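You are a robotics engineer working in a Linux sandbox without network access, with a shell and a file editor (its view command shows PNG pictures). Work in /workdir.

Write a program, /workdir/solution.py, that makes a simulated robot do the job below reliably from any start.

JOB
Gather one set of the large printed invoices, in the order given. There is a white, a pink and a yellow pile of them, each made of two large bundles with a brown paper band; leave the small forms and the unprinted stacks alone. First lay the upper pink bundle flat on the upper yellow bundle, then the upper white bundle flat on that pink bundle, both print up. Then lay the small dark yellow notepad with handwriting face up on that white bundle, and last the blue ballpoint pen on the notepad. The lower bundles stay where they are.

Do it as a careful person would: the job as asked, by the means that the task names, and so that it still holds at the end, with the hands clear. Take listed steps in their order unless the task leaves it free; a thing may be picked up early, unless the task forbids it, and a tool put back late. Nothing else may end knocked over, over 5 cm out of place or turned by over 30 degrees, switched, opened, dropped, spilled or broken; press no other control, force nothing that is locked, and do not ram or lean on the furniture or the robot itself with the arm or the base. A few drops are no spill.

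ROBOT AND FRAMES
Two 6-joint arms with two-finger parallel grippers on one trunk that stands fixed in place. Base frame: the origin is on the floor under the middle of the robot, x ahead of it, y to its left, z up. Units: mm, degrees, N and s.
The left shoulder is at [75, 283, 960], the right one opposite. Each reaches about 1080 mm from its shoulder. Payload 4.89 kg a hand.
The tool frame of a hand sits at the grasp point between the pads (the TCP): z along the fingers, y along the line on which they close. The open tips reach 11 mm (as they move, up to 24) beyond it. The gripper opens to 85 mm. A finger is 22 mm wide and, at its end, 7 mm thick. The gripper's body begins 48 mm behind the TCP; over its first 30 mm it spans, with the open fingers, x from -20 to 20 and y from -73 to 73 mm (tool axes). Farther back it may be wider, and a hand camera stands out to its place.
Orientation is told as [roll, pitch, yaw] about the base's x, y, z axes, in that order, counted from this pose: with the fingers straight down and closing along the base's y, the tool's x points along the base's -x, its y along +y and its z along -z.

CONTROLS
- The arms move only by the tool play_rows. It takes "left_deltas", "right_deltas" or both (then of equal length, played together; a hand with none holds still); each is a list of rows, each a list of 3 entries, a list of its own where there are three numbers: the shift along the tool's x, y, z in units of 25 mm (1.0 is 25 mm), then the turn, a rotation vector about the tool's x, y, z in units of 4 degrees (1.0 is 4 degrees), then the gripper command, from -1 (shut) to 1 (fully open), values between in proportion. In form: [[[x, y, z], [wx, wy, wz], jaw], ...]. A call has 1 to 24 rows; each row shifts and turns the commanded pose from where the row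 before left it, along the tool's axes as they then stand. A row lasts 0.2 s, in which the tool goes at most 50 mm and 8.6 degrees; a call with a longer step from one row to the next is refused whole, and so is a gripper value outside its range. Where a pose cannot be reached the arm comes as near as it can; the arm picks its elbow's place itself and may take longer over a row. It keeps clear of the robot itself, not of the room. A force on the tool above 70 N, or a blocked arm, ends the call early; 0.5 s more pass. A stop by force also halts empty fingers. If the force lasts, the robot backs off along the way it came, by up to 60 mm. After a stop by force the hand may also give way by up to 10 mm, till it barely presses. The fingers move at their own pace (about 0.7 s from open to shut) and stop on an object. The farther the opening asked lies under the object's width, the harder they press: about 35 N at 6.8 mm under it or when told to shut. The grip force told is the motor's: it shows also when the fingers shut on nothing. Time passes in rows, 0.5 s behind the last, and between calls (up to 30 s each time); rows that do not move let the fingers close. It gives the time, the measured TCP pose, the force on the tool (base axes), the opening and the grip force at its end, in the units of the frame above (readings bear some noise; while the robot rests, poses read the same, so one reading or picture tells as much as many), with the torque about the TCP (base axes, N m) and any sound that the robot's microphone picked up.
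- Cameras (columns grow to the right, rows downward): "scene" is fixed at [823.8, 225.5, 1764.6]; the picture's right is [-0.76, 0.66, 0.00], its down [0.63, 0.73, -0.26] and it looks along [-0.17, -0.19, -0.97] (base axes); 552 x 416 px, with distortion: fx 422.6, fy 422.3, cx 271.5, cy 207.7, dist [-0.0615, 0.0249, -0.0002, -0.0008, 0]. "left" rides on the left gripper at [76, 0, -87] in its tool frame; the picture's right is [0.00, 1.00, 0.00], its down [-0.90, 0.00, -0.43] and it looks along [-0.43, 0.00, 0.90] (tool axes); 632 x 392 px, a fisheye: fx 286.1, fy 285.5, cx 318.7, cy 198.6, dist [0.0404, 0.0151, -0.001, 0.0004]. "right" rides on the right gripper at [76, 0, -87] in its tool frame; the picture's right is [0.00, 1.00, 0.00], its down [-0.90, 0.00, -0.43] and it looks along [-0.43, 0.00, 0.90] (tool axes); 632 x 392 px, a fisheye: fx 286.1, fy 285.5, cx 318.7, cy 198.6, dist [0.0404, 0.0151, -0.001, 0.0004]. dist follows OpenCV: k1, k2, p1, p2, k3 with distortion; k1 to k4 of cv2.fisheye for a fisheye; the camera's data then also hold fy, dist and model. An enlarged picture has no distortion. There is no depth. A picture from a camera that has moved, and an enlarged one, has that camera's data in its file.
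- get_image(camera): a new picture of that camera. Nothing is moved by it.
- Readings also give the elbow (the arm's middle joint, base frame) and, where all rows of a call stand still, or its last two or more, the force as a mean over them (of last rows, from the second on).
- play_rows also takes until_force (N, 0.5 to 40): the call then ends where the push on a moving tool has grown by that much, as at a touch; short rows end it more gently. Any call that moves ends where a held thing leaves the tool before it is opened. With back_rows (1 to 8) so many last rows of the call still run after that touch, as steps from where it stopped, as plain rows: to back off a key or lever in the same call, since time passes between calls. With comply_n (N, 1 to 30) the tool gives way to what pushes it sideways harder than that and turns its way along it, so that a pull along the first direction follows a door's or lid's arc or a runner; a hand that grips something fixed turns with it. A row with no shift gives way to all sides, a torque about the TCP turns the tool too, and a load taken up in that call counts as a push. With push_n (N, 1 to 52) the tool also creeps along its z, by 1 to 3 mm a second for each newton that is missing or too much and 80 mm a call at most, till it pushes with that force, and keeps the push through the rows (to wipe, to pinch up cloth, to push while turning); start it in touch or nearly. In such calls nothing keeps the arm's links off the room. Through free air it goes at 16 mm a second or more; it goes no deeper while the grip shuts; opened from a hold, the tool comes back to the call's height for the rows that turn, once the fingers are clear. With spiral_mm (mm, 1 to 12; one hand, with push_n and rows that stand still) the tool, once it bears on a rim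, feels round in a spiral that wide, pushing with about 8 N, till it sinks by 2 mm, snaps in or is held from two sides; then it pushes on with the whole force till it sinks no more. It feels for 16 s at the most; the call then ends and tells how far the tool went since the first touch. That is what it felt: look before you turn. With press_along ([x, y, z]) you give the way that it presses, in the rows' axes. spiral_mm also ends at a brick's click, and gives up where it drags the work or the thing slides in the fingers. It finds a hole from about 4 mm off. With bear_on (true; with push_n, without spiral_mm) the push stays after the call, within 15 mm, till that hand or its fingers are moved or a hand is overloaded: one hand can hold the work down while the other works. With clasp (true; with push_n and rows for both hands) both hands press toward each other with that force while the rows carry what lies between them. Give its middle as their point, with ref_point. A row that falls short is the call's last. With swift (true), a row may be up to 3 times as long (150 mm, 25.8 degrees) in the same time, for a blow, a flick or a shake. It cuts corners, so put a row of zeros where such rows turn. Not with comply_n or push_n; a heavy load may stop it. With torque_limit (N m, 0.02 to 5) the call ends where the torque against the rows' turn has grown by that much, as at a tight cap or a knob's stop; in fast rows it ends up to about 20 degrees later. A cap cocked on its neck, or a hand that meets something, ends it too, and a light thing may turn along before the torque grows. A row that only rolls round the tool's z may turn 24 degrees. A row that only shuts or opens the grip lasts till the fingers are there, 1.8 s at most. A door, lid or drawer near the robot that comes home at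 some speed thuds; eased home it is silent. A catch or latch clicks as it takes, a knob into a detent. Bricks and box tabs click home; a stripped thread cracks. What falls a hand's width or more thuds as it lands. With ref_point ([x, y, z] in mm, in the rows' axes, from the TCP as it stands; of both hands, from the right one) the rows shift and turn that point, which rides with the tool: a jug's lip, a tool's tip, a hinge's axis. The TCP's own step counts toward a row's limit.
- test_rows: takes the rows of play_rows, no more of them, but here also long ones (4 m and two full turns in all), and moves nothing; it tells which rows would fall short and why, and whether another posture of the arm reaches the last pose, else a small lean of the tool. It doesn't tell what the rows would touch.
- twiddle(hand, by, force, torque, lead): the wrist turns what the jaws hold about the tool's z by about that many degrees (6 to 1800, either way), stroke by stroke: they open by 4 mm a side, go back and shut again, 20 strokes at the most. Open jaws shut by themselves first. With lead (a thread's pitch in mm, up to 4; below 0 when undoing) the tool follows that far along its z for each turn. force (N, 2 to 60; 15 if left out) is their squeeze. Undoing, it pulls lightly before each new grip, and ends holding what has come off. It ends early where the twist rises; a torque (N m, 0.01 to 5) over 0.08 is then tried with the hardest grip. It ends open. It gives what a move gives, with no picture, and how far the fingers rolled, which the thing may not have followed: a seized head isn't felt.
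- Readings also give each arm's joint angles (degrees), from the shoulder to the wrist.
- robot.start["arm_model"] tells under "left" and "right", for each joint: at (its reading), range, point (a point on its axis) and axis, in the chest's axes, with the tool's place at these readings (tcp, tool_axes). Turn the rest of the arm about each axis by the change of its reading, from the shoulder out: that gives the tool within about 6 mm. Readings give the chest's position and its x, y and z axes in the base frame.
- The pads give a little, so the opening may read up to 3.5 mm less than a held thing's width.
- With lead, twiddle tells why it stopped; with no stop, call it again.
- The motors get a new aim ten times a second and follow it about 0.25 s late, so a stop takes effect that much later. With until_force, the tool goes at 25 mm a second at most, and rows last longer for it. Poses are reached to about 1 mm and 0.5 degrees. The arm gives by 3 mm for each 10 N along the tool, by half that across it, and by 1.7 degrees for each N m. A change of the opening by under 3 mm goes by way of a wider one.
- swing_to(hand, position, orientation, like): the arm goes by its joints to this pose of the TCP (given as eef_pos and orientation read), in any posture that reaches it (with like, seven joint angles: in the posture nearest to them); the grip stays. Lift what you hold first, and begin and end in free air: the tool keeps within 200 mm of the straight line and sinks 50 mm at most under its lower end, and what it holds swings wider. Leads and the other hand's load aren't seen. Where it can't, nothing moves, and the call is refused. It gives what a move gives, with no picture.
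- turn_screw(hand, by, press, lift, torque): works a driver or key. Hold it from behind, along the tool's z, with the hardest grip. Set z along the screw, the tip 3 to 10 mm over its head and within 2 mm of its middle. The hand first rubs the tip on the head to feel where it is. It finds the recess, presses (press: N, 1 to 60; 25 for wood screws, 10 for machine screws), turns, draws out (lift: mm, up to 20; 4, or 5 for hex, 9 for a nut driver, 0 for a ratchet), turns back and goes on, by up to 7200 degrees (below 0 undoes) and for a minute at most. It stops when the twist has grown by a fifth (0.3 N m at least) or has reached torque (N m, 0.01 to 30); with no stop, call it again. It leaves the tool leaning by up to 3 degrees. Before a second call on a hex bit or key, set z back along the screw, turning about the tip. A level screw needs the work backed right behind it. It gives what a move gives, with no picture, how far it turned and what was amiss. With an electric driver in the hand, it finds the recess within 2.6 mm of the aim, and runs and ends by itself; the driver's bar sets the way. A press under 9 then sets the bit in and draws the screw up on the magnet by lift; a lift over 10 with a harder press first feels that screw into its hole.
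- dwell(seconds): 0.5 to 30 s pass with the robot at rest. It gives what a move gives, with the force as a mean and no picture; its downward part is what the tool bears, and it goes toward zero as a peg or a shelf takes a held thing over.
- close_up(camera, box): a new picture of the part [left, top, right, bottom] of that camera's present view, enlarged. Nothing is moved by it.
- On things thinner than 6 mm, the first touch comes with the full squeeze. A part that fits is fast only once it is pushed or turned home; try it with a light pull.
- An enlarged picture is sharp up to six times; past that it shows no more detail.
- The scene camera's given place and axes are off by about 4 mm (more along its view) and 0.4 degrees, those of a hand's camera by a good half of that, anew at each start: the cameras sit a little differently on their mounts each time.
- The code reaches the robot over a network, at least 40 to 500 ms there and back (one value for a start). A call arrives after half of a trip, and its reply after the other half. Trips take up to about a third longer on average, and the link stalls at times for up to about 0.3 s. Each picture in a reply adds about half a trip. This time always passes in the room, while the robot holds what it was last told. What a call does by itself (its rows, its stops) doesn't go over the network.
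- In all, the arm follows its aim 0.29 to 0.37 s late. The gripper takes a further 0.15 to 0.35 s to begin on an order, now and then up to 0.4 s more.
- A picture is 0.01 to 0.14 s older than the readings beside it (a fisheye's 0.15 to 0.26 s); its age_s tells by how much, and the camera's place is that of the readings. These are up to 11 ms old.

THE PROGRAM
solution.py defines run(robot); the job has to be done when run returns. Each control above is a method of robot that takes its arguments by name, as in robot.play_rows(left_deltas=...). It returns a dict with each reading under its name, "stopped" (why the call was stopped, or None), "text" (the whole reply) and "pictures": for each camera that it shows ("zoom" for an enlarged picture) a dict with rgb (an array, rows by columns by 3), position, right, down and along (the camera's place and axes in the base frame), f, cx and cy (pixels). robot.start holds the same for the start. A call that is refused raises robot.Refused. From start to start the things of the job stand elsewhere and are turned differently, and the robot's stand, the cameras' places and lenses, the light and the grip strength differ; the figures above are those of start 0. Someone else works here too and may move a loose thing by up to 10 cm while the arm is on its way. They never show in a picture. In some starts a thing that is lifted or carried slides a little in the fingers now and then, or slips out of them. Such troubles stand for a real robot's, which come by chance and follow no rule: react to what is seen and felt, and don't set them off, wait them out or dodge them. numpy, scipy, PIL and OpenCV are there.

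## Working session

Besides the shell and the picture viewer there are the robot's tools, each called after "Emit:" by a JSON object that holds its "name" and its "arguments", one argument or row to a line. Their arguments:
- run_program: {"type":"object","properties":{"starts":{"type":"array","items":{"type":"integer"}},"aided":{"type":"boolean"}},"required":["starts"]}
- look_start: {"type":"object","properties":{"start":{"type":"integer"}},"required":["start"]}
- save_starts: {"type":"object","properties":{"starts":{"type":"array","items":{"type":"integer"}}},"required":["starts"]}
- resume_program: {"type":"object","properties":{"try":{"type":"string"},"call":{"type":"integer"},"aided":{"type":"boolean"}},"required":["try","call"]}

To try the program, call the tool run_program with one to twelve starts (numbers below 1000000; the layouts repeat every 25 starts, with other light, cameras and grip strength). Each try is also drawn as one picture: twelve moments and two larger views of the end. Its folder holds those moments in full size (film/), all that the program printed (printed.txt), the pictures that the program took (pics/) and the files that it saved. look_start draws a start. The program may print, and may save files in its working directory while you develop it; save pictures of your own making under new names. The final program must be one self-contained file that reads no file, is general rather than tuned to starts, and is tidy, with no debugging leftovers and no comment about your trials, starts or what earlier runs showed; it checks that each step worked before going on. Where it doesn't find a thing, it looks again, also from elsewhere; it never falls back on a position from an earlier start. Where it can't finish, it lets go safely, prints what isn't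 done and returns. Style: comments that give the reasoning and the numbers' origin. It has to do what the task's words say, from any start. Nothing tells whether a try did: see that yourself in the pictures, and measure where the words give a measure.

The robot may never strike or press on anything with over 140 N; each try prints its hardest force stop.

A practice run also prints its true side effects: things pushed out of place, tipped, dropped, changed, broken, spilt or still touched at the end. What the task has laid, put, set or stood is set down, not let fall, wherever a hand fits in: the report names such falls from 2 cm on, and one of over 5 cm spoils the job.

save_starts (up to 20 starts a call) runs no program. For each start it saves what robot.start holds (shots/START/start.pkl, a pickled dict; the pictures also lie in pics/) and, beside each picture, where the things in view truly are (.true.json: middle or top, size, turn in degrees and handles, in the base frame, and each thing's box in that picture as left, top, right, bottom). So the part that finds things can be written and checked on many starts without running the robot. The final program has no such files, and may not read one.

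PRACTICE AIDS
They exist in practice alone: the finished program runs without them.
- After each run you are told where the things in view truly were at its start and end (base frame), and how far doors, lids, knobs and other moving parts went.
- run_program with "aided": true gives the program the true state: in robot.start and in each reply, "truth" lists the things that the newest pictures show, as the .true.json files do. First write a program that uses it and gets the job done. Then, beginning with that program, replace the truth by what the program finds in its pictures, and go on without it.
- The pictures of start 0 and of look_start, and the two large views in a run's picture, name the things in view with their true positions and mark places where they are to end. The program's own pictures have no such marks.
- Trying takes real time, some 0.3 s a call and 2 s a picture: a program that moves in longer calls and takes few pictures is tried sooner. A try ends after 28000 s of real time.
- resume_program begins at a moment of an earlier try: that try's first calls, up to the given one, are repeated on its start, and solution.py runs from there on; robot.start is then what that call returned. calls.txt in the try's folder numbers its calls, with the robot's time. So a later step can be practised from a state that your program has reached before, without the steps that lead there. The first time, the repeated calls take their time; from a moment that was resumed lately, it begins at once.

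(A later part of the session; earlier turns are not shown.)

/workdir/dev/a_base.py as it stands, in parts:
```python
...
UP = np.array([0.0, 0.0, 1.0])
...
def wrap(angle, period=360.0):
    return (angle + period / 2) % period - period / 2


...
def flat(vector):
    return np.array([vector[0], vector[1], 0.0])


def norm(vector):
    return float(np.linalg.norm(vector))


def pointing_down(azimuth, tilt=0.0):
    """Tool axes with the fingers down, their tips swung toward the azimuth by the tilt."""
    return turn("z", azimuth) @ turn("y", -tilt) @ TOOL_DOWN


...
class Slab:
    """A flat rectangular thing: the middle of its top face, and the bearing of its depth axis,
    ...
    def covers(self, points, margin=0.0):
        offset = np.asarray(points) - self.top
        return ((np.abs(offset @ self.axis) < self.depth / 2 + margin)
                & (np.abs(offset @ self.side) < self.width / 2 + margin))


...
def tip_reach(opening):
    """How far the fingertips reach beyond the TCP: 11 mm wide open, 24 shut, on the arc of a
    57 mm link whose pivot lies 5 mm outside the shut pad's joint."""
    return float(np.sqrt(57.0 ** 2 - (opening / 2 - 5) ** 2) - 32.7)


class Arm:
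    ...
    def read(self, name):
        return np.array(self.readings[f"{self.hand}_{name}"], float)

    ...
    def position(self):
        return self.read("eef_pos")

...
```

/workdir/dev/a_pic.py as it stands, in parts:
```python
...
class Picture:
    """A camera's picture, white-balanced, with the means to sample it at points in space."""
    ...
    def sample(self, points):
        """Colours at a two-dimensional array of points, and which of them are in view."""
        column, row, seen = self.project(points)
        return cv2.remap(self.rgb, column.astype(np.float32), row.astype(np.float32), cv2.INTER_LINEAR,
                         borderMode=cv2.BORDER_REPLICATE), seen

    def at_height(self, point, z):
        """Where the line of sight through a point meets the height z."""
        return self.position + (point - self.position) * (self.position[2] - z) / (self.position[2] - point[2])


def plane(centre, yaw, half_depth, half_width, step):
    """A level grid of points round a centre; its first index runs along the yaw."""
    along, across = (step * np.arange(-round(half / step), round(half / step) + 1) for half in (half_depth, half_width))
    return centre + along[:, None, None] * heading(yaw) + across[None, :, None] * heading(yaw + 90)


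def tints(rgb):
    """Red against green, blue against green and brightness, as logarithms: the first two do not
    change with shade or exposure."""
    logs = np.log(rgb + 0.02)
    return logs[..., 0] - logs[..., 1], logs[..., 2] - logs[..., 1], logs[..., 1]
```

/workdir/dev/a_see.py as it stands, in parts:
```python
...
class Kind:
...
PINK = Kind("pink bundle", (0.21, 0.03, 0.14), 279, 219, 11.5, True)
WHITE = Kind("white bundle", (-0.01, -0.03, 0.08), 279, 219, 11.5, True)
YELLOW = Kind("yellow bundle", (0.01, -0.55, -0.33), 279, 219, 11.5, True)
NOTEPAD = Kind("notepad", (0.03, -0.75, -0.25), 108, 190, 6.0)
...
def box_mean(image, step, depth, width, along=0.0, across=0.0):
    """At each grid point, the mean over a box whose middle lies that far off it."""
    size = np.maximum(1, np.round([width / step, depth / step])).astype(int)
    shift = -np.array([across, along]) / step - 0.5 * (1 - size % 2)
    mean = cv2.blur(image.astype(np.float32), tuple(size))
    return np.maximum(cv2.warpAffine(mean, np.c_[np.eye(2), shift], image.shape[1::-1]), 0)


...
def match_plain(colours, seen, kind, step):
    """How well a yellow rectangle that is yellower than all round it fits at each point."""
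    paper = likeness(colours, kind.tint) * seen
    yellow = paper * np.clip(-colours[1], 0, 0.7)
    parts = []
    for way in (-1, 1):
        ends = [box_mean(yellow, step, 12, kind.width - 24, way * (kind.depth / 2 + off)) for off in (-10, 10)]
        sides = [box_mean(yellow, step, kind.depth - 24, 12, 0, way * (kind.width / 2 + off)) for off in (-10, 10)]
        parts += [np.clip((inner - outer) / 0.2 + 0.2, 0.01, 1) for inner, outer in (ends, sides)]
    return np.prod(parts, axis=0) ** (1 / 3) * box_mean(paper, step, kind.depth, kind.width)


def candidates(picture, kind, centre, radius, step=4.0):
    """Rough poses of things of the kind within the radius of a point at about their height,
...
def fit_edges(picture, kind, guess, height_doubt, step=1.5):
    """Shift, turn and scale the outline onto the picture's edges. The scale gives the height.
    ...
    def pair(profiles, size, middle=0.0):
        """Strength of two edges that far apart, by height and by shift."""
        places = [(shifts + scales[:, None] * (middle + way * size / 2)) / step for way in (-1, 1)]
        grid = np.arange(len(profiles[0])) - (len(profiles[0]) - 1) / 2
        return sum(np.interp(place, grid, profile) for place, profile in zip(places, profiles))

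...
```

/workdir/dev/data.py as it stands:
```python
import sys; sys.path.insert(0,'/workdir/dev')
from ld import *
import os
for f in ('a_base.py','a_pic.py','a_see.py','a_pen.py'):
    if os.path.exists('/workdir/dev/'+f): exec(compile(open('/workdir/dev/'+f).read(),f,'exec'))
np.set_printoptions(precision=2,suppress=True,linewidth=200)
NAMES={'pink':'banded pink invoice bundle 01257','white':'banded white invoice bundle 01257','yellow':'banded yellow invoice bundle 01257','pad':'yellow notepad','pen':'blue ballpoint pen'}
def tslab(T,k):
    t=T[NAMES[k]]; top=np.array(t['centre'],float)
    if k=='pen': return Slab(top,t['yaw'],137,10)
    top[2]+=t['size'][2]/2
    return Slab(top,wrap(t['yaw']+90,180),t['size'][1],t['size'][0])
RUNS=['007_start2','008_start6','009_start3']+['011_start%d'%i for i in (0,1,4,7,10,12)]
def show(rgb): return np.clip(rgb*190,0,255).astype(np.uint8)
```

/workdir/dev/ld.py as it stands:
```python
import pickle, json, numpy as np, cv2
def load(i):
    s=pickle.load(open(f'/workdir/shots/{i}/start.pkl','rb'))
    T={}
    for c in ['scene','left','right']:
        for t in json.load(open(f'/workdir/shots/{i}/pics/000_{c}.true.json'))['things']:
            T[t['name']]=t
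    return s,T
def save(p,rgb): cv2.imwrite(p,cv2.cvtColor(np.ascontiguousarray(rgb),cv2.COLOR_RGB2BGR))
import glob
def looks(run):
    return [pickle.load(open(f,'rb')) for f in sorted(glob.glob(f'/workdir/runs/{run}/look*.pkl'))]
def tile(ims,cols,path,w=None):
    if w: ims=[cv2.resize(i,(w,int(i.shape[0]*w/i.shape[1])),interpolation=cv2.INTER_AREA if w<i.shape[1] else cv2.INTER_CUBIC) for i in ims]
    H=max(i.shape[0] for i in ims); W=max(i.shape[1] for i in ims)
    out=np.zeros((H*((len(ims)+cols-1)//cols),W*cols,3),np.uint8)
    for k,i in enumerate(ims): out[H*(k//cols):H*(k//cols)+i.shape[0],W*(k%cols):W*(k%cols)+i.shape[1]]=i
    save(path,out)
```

```bash
cd /workdir/dev && cat > a_pen.py <<'E'


# ---------------------------------------------------------------- the pen and the room round it

PEN_LENGTH, PEN_WIDTH = 137.0, 10.0
PEN_OPENING = 20.0          # leaves 5 mm a side, twice the hand camera's usual error


def pen_poses(picture, centre, yaws, radius, step):
    """For each yaw the best place for the pen, with how well it matches. From its middle, the
    pale blue barrel runs from -52 to 19 mm, a yellow ring to 41 and the deep blue end to 68.
    Each blue part must be bluer than the ground on both sides of it."""
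    for yaw in yaws:
        points = plane(centre, yaw, radius + 70, radius + 20, step)
        rgb, seen = picture.sample(points)
        red, blue, _ = tints(rgb)
        blueness = np.maximum(blue - red + 0.1, 0) * seen
        score = np.minimum(box_mean(np.maximum(-blue, 0), step, 18, 8, 30) / 0.3, 1) ** 2
        for along, length, contrast in ((-35, 34, 0.3), (0, 34, 0.3), (55, 26, 1.0)):
            strips = [box_mean(blueness, step, length, 8, along, across) for across in (0, -12, 12)]
            score *= np.maximum(strips[0] - np.maximum(strips[1], strips[2]), 0) / contrast
        best = np.unravel_index(score.argmax(), score.shape)
        yield score[best] ** (1 / 3), Slab(points[best], yaw, PEN_LENGTH, PEN_WIDTH)


def find_pen(picture, centre, radius):
    """The pen within about the radius of a point at the height of its axis, or None."""
    _, pen = max(pen_poses(picture, centre, range(-180, 180, 5), radius, 2.5), key=lambda pair: pair[0])
    score, pen = max(pen_poses(picture, pen.top, pen.yaw + np.arange(-6, 6.1), 8, 0.7), key=lambda pair: pair[0])
    return pen if score > 0.3 else None


def bare_ground(picture, pen, points, step):
    """Which grid points show the pen or the smooth ground that is all of a piece with that round it."""
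    rgb, seen = picture.sample(points)
    colours = ndimage.gaussian_filter(np.dstack(tints(rgb)), (1.2 / step, 1.2 / step, 0))
    on_pen = pen.covers(points, 6)
    beside = pen.covers(points, 16) & ~on_pen
    usual = np.median(colours[beside], axis=0)
    slope = np.linalg.norm(np.gradient(colours * [3, 3, 1], step, axis=(0, 1)), axis=(0, -1))
    alike = seen & (np.abs(colours - usual) < [0.08, 0.12, 0.9]).all(axis=-1) & (slope < 0.035)
    labels, _ = ndimage.label(ndimage.binary_opening(alike, iterations=2))
    ground = np.isin(labels, labels[beside]) & (labels > 0)
    # The slope test eats some 2 mm off the ground along each edge; give that back.
    return ndimage.binary_dilation(ground, iterations=round(2 / step)) | on_pen


class Room:
    """The free space round the pen. A point is free if some camera saw bare ground through it;
    all else counts as solid, up to the height of the tallest thing known."""
    STEP, HALF = 3.0, 180.0

    def __init__(self, pictures, pen, known):
        floor = pen.top[2] - PEN_WIDTH / 2
        centre = flat(pen.top) + UP * floor
        columns = plane(centre, 0, self.HALF, self.HALF, self.STEP)
        levels = np.arange(0, 150, self.STEP)
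        voxels = columns[:, :, None] + levels[:, None] * UP
        free = np.zeros(voxels.shape[:3], bool)
        fine, wide = 1.0, 300.0
        for picture in pictures:
            ground = bare_ground(picture, pen, plane(centre, 0, wide, wide, fine), fine)
            cells = (picture.at_height(voxels, floor) - centre + wide) / fine
            free |= ndimage.map_coordinates(ground, [cells[..., 0], cells[..., 1]], order=0)
        tallest = max(slab.top[2] for slab in known) - floor + 5
        heights = np.minimum(np.cumprod(~free, axis=2).sum(axis=2) * self.STEP, tallest)
        for slab in sorted(known, key=lambda slab: slab.top[2]):
            heights[slab.covers(columns, 4)] = slab.top[2] - floor
        self.origin, self.heights = voxels[0, 0, 0], heights
        self.distance = ndimage.distance_transform_edt(levels + 1.5 > heights[..., None], self.STEP) - self.STEP / 2

    def clearance(self, points):
        cells = (points - self.origin) / self.STEP
        return ndimage.map_coordinates(self.distance, cells.T, order=1, mode="nearest").min()


def hand_outline():
    """Points on the nearly shut hand in tool axes, from the middle of its fingertips: sections as
    (distance back, half size along x, half size along y), then the camera's housing."""
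    half = PEN_OPENING / 2
    sections = [(0, 11, half + 7), (10, 11, half + 7), (19, 14, half + 12), (28, 14, half + 12), (37, 16, half + 12),
                (44, 20, half + 22), (50, 20, half + 31), (62, 20, 49), (74, 20, 57), (87, 20, 65), (102, 38, 65)]
    grid = np.linspace(-1, 1, 5)
    points = [(x * half_x, y * half_y, -back) for back, half_x, half_y in sections for x in grid for y in grid]
    points += [(76 + 25 * x, 25 * y, -111 + 20 * z) for x in grid for y in grid for z in (-1, 1)]
    return np.array(points, float)


def pen_grip(pen, along, tilt):
    """TCP pose that pinches the pen that far from its middle, tilted in the pen's upright plane,
    with the lower corner of the 22 mm wide fingertips just on the ground."""
    axes = pointing_down(pen.yaw, tilt)
    tips = pen.top + pen.axis * along + UP * (11 * abs(np.sin(np.radians(tilt))) - PEN_WIDTH / 2)
    return tips - axes[:, 2] * tip_reach(PEN_WIDTH), axes
E
python - <<'E'
import re
s=open('a_pic.py').read()
s=s.replace('''    def at_height(self, point, z):
        """Where the line of sight through a point meets the height z."""
        return self.position + (point - self.position) * (self.position[2] - z) / (self.position[2] - point[2])''','''    def at_height(self, points, z):
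        """Where the lines of sight through points meet the height z."""
        return self.position + (points - self.position) * (self.position[2] - z) / (self.position[2] - points[..., 2:])''')
open('a_pic.py','w').write(s)
E
cat > v7.py <<'E'
exec(open('data.py').read())
import time
ims=[]
for r in RUNS[2:]:
    L=looks(r); P=[Picture(l[1],True) for l in L if l[0]=='pen']; T={}
    for l in L:
        T.update(l[2])
        if l[0]=='pen': break
    T0=[l for l in L if l[0]=='pad'][0][2]
    t=tslab(T,'pen'); t.top[2]=765; pad0=tslab(T0,'pad')
    stack=Slab(pad0.front+[22+108,-53,-6],1.2,216,279)
    known=[stack]+[tslab(L[0][2],k).at_height(772) for k in ('pink','white')]
    t0=time.time()
    pens=[find_pen(p,t.top,60) for p in P]; pen=replace(pens[0],top=np.mean([q.top for q in pens],0))
    room=Room(P,pen,known); t1=time.time()
    for p in P[1:3]:
        pts=plane(flat(pen.top)+UP*760,0,180,180,1.); g=bare_ground(p,pen,pts,1.); im=show(p.sample(pts)[0]); im[g]=im[g]*0.6+np.array([0,100,0]); ims.append(im)
    ims.append(cv2.resize(cv2.applyColorMap((room.heights*3).astype(np.uint8),cv2.COLORMAP_JET)[...,::-1],(361,361),interpolation=cv2.INTER_NEAREST))
    O=hand_outline(); res=[]
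    for flip in (0,180):
      pn=replace(pen,yaw=pen.yaw+flip)
      for along in range(-45,46,15):
        for tilt in range(-40,41,10):
            g,R=pen_grip(pn,along,tilt); c=room.clearance(g+R[:,2]*24+O@R.T); res.append((round(c,1),flip,along,tilt))
    res.sort(reverse=True); print(r,round(pen.yaw),round(t1-t0,1),[tuple(map(float,x)) for x in res[:6]],sum(x[0]>6 for x in res))
tile(ims,6,'v.png',w=320)
E
python v7.py
```

```text
009_start3 90 1.5 [(-0.5, 180.0, 15.0, 40.0), (-0.5, 180.0, 15.0, 30.0), (-0.5, 180.0, 0.0, 40.0), (-0.5, 180.0, 0.0, 30.0), (-0.5, 180.0, 0.0, 20.0), (-0.5, 180.0, 0.0, 10.0)] 0
011_start0 94 1.4 [(13.8, 0.0, -45.0, -10.0), (13.7, 180.0, 30.0, -10.0), (12.2, 180.0, 45.0, 10.0), (10.4, 180.0, 45.0, 0.0), (8.8, 0.0, -45.0, 0.0), (7.0, 180.0, 30.0, 0.0)] 7
011_start1 -182 1.6 [(15.4, 0.0, 45.0, -40.0), (14.7, 180.0, -45.0, 30.0), (14.7, 0.0, 45.0, -30.0), (8.3, 0.0, 30.0, -40.0), (6.5, 180.0, -45.0, 20.0), (6.5, 0.0, 45.0, -20.0)] 6
011_start4 172 1.6 [(14.4, 0.0, 45.0, -40.0), (10.1, 180.0, -45.0, 30.0), (10.1, 0.0, 45.0, -30.0), (5.2, 0.0, 30.0, -40.0), (3.2, 180.0, -45.0, 20.0), (3.2, 0.0, 45.0, -20.0)] 3
011_start7 0 1.6 [(0.1, 180.0, 45.0, -40.0), (0.1, 0.0, -45.0, 40.0), (-0.2, 180.0, 45.0, -30.0), (-0.2, 0.0, -45.0, 30.0), (-1.0, 180.0, 45.0, -20.0), (-1.0, 180.0, 30.0, -40.0)] 0
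011_start10 74 1.6 [(20.4, 0.0, 45.0, -10.0), (15.3, 0.0, 45.0, -20.0), (13.4, 0.0, 30.0, -30.0), (11.5, 0.0, 30.0, -20.0), (10.7, 0.0, 30.0, -40.0), (9.1, 180.0, -45.0, 0.0)] 9
011_start12 74 1.5 [(17.7, 0.0, 45.0, -10.0), (14.0, 0.0, 30.0, -30.0), (13.3, 0.0, 30.0, -20.0), (9.8, 0.0, 45.0, -20.0), (9.1, 180.0, -45.0, 0.0), (8.8, 0.0, 45.0, 0.0)] 8
```

View /workdir/dev/v.png

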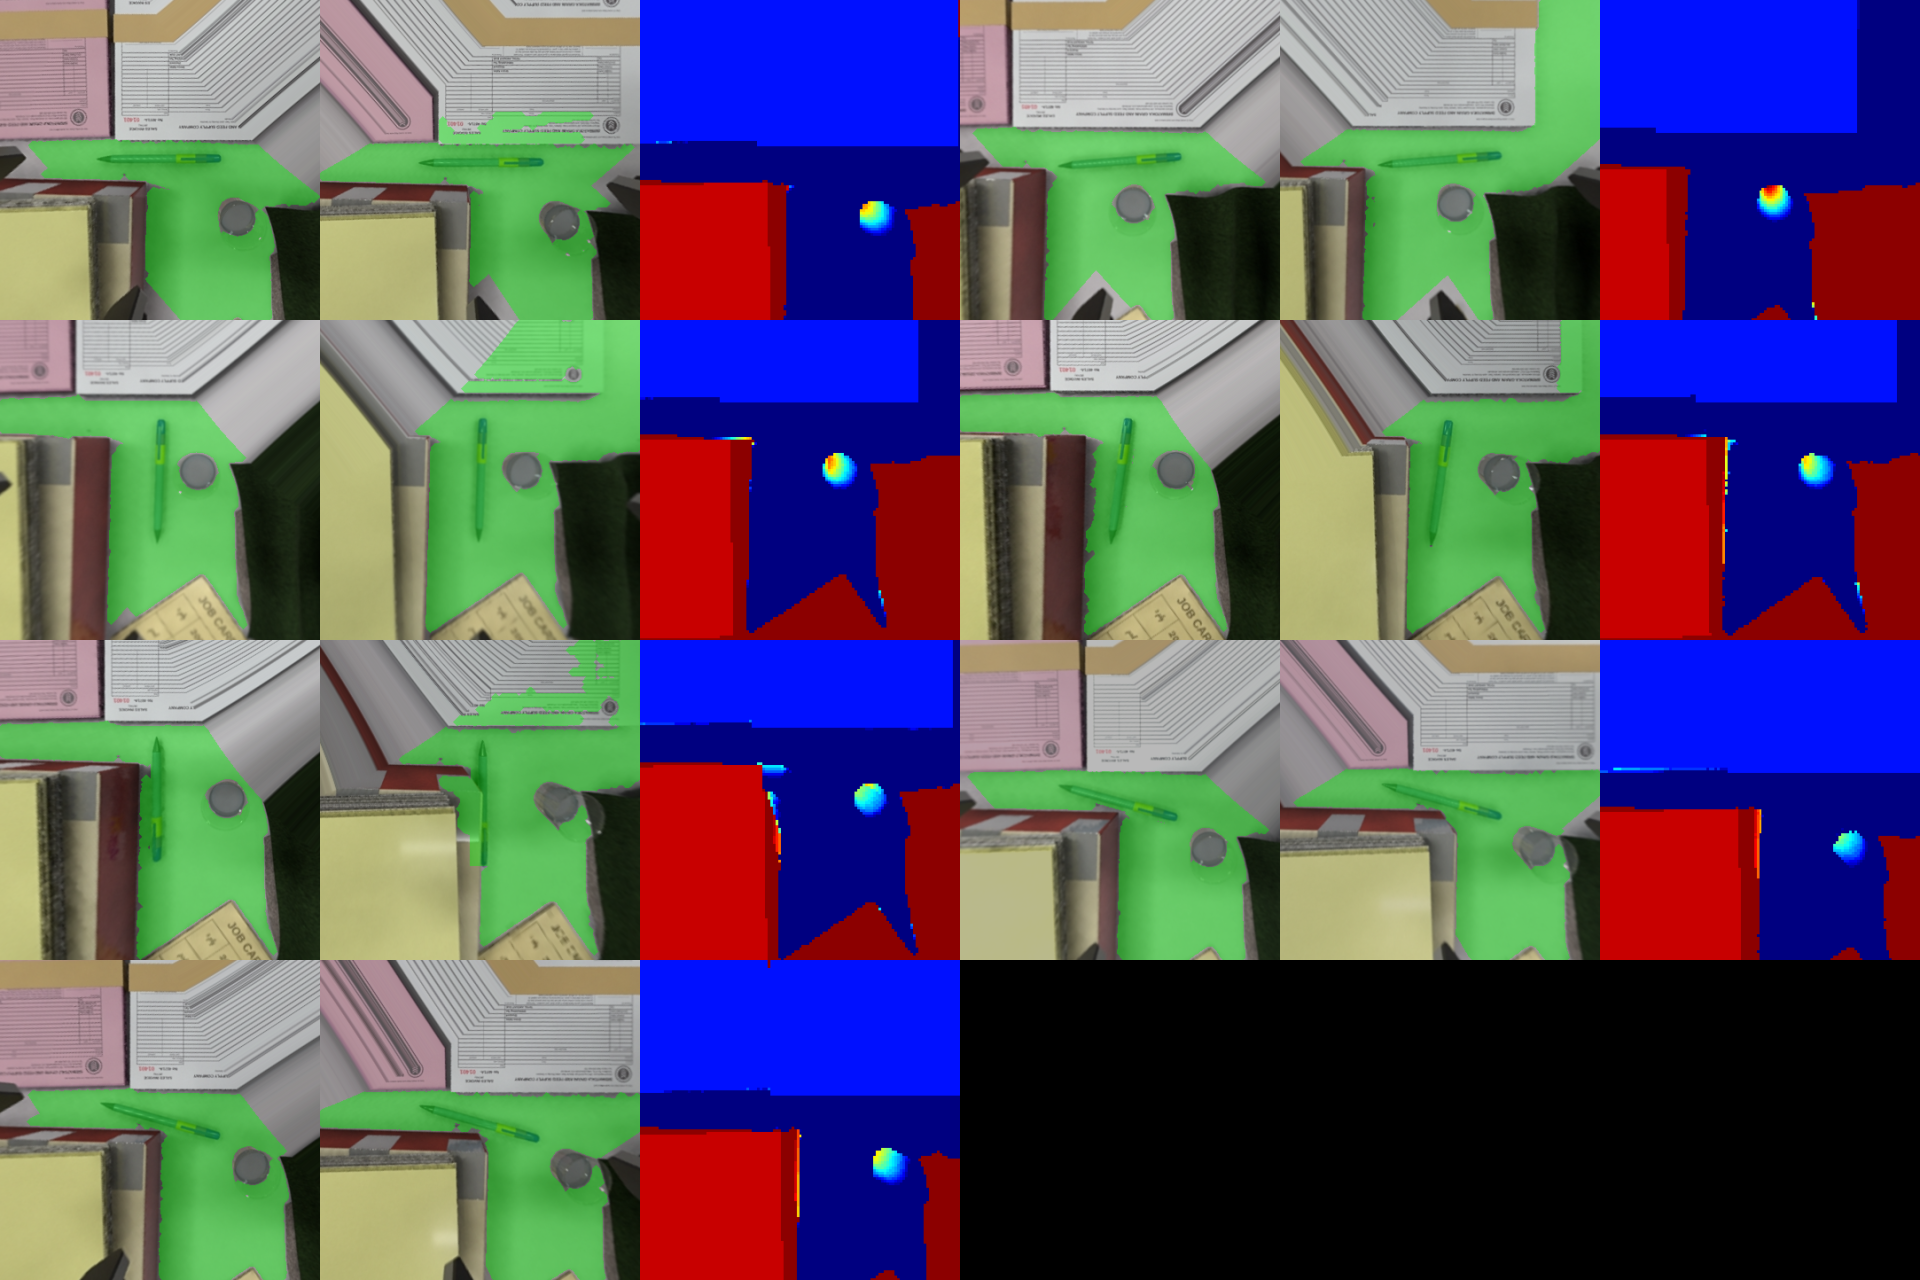

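```bash
cd /workdir/dev && python - <<'E'
from ld import *
s,T=load(7); m=s['arm_model']['left']; print(m['range'], s.keys())
print(s['pictures']['left'].keys())
E
cat mk.sh; ls ../runs/011_start0 ../runs/011_start0/pics | head -40
```

```text
[[-170.0, 170.0], [-95.0, 112.0], [0.0, 0.0], [2.0, 164.0], [-66.0, 273.0], [-170.0, 170.0], [-175.0, 175.0]] dict_keys(['stopped', 'text', 'clock', 'left_eef_pos', 'left_orientation', 'left_force', 'left_moment', 'left_grip_width', 'left_grasp_force', 'left_joint angles', 'left_elbow', 'right_eef_pos', 'right_orientation', 'right_force', 'right_moment', 'right_grip_width', 'right_grasp_force', 'right_joint angles', 'right_elbow', 'chest position', 'chest axes', 'pictures', 'arm_model'])
dict_keys(['position', 'right', 'down', 'along', 'f', 'cx', 'cy', 'fy', 'dist', 'model', 'age_s', 'rgb'])
#!/bin/bash
cd /workdir/dev; cat kin.py lib0.py $1 > ../solution.py
../runs/011_start0:
calls.txt
film
film.png
log.txt
look01.pkl
look02.pkl
look03.pkl
look04.pkl
look05.pkl
look06.pkl
look07.pkl
look08.pkl
look09.pkl
look10.pkl
look11.pkl
look12.pkl
look13.pkl
look14.pkl
look15.pkl
look16.pkl
look17.pkl
look18.pkl
look19.pkl
look20.pkl
look21.pkl
pics
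printed.txt
solution.py

../runs/011_start0/pics:
000_left.json
000_left.png
000_right.json
000_right.png
000_scene.json
000_scene.png
003_scene.json
003_scene.png
007_right.json
```

```bash
cd /workdir/dev && cat > v8.py <<'E'
exec(open('data.py').read())
K={'pink':PINK,'white':WHITE,'yellow':YELLOW,'pad':NOTEPAD}
def err(b,t): d=b.top-t.top; return np.array([d@t.axis,d@t.side,d[2],wrap(b.yaw-t.yaw,180)])
if sys.argv[1]=='a':
  out=[]
  for i in range(40):
    s,T=load(i); p=Picture(s['pictures']['left'],True); t=tslab(T,'pad')
    for v,b in candidates(p,NOTEPAD,t.top+[-50,530,-50],200)[:2]:
        st,b=fit_edges(p,NOTEPAD,b,55); out.append((round(float(v),2),round(float(st),2),int(b.top[2])))
  print(sorted(out,key=lambda x:-x[1])[:12])
else:
  rng=np.random.default_rng(1); E_=[]
  for r in RUNS:
    for tag,pic,T in looks(r)[1:]:
        k=[k for k in K if tag.startswith(k)]
        if not k or NAMES[k[0]] not in T: continue
        k=k[0]; t=tslab(T,k); p=Picture(pic,True)
        c=candidates(p,K[k],t.top+[rng.uniform(-30,30),rng.uniform(-30,30),rng.uniform(-40,40)],200)
        s,b=fit_edges(p,K[k],c[0][1],55); e=err(b,t); E_.append(np.r_[c[0][0],s,e])
        if abs(e[:2]).max()>6 or abs(e[2])>7 or abs(e[3])>1.2 or c[0][0]<0.65: print(r,tag,np.round([x[0] for x in c],2),round(s,2),e)
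  a=np.array(E_); print(a.min(0),a.max(0),a.std(0))
E
(python v8.py a > o0.txt 2>&1 & python v8.py b > o1.txt 2>&1; wait); cat o0.txt o1.txt
```

```text
[]
011_start0 pad [0.74 0.72 0.56 0.54] 0.47 [  40.8  -119.36   31.12  -88.2 ]
011_start1 pad [0.67 0.62 0.58 0.57] 0.48 [  44.62 -120.97   28.98  -87.9 ]
011_start7 white [1.] 0.5 [ 1.58 -6.1  -1.27  0.  ]
011_start7 whitehome [0.97] 0.51 [-1.94 -6.45 -0.27  0.3 ]
011_start7 pad [0.62 0.57 0.42] 0.18 [  87.96 -171.6   -93.19   23.1 ]
011_start7 padset [0.83] 0.61 [-3.14 -6.21  0.15 -0.3 ]
[   0.62    0.18   -4.75 -171.6   -93.19  -88.2 ] [ 1.    0.76 87.96  2.41 31.12 23.1 ] [ 0.07  0.09 10.46 22.7   9.99 12.07]
```

```bash
cd /workdir/dev && sed -i 's/for off in (-10, 10)\]/for off in (-14, 14)]/' a_see.py && cat > v8.py <<'E'
exec(open('data.py').read())
def err(b,t): d=b.top-t.top; return np.array([d@t.axis,d@t.side,d[2],wrap(b.yaw-t.yaw,180)])
for r in RUNS[int(sys.argv[1])::2]:
    for tag,pic,T in looks(r)[1:]:
        if tag not in ('pad','padset'): continue
        t=tslab(T,'pad'); p=Picture(pic,True); o=[]
        for dz in (-45,-20,0,20):
            c=candidates(p,NOTEPAD,t.top+[10,10,dz],200)
            res=[(round(float(v),2),*fit_edges(p,NOTEPAD,b,55)) for v,b in c[:4]]
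            good=[i for i,x in enumerate(res) if abs(err(x[2],t)[:2]).max()<7]
            o.append((good[0] if good else None,[(x[0],round(float(x[1]),2)) for x in res[:3]]))
        print(r,tag,o)
E
(python v8.py 0 > o0.txt 2>&1 & python v8.py 1 > o1.txt 2>&1; wait); cat o0.txt o1.txt | tr -d ' '
```

```text
009_start3pad[(0,[(0.92,0.69),(0.7,0.2),(0.46,0.17)]),(0,[(1.0,0.7),(0.73,0.22),(0.44,0.16)]),(0,[(1.0,0.7),(0.74,0.18),(0.45,0.25)]),(0,[(0.99,0.7),(0.75,0.17),(0.43,0.29)])]
009_start3padset[(0,[(0.91,0.62)]),(0,[(0.91,0.61)]),(0,[(0.88,0.61)]),(0,[(0.81,0.62)])]
011_start1pad[(0,[(0.85,0.59),(0.76,0.18),(0.55,0.26)]),(0,[(0.98,0.6),(0.76,0.17),(0.49,0.25)]),(0,[(0.93,0.61),(0.77,0.47),(0.7,0.22)]),(0,[(0.86,0.61),(0.76,0.48),(0.67,0.22)])]
011_start1padset[(0,[(0.9,0.63)]),(0,[(0.91,0.65)]),(0,[(0.9,0.65)]),(0,[(0.84,0.65),(0.41,0.2)])]
011_start7pad[(0,[(0.77,0.62),(0.74,0.18),(0.49,0.25)]),(0,[(0.83,0.62),(0.75,0.17),(0.48,0.13)]),(0,[(0.84,0.64),(0.76,0.46),(0.62,0.27)]),(0,[(0.82,0.64),(0.76,0.47),(0.65,0.22)])]
011_start7padset[(0,[(0.87,0.63)]),(0,[(0.83,0.6)]),(0,[(0.79,0.62)]),(0,[(0.77,0.62),(0.4,0.26)])]
011_start12pad[(0,[(0.88,0.67),(0.7,0.19),(0.56,0.29)]),(0,[(1.0,0.68),(0.75,0.18),(0.58,0.34)]),(0,[(1.0,0.69),(0.8,0.49),(0.63,0.38)]),(0,[(0.97,0.69),(0.8,0.5),(0.56,0.35)])]
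011_start12padset[(0,[(0.89,0.67)]),(0,[(0.85,0.66)]),(0,[(0.82,0.65)]),(0,[(0.78,0.65),(0.43,0.22)])]
008_start6pad[(0,[(0.9,0.66),(0.64,0.21),(0.48,0.26)]),(0,[(1.0,0.68),(0.68,0.26),(0.46,0.27)]),(0,[(1.0,0.68),(0.7,0.25),(0.59,0.45)]),(0,[(0.99,0.68),(0.72,0.14)])]
011_start0pad[(1,[(0.76,0.19),(0.71,0.61),(0.58,0.27)]),(0,[(0.88,0.62),(0.75,0.17),(0.51,0.26)]),(0,[(0.83,0.61),(0.78,0.48),(0.64,0.25)]),(1,[(0.78,0.48),(0.77,0.6),(0.67,0.22)])]
011_start0padset[(0,[(0.88,0.65)]),(0,[(0.87,0.63)]),(0,[(0.86,0.64)]),(0,[(0.82,0.65),(0.41,0.27)])]
011_start4pad[(0,[(0.82,0.69),(0.69,0.18),(0.49,0.29)]),(0,[(1.0,0.7),(0.74,0.18),(0.46,0.34)]),(0,[(1.0,0.7),(0.75,0.18),(0.46,0.37)]),(0,[(0.98,0.71),(0.74,0.18),(0.6,0.39)])]
011_start4padset[(0,[(0.91,0.67)]),(0,[(0.9,0.67)]),(0,[(0.88,0.67)]),(0,[(0.85,0.67)])]
011_start10pad[(0,[(0.91,0.65),(0.67,0.17),(0.48,0.27)]),(0,[(1.0,0.66),(0.73,0.19),(0.44,0.22)]),(0,[(0.99,0.66),(0.76,0.26),(0.42,0.28)]),(0,[(0.99,0.67),(0.77,0.2),(0.51,0.28)])]
011_start10padset[(0,[(0.98,0.65)]),(0,[(0.97,0.65)]),(0,[(0.95,0.65)]),(0,[(0.88,0.65)])]
```

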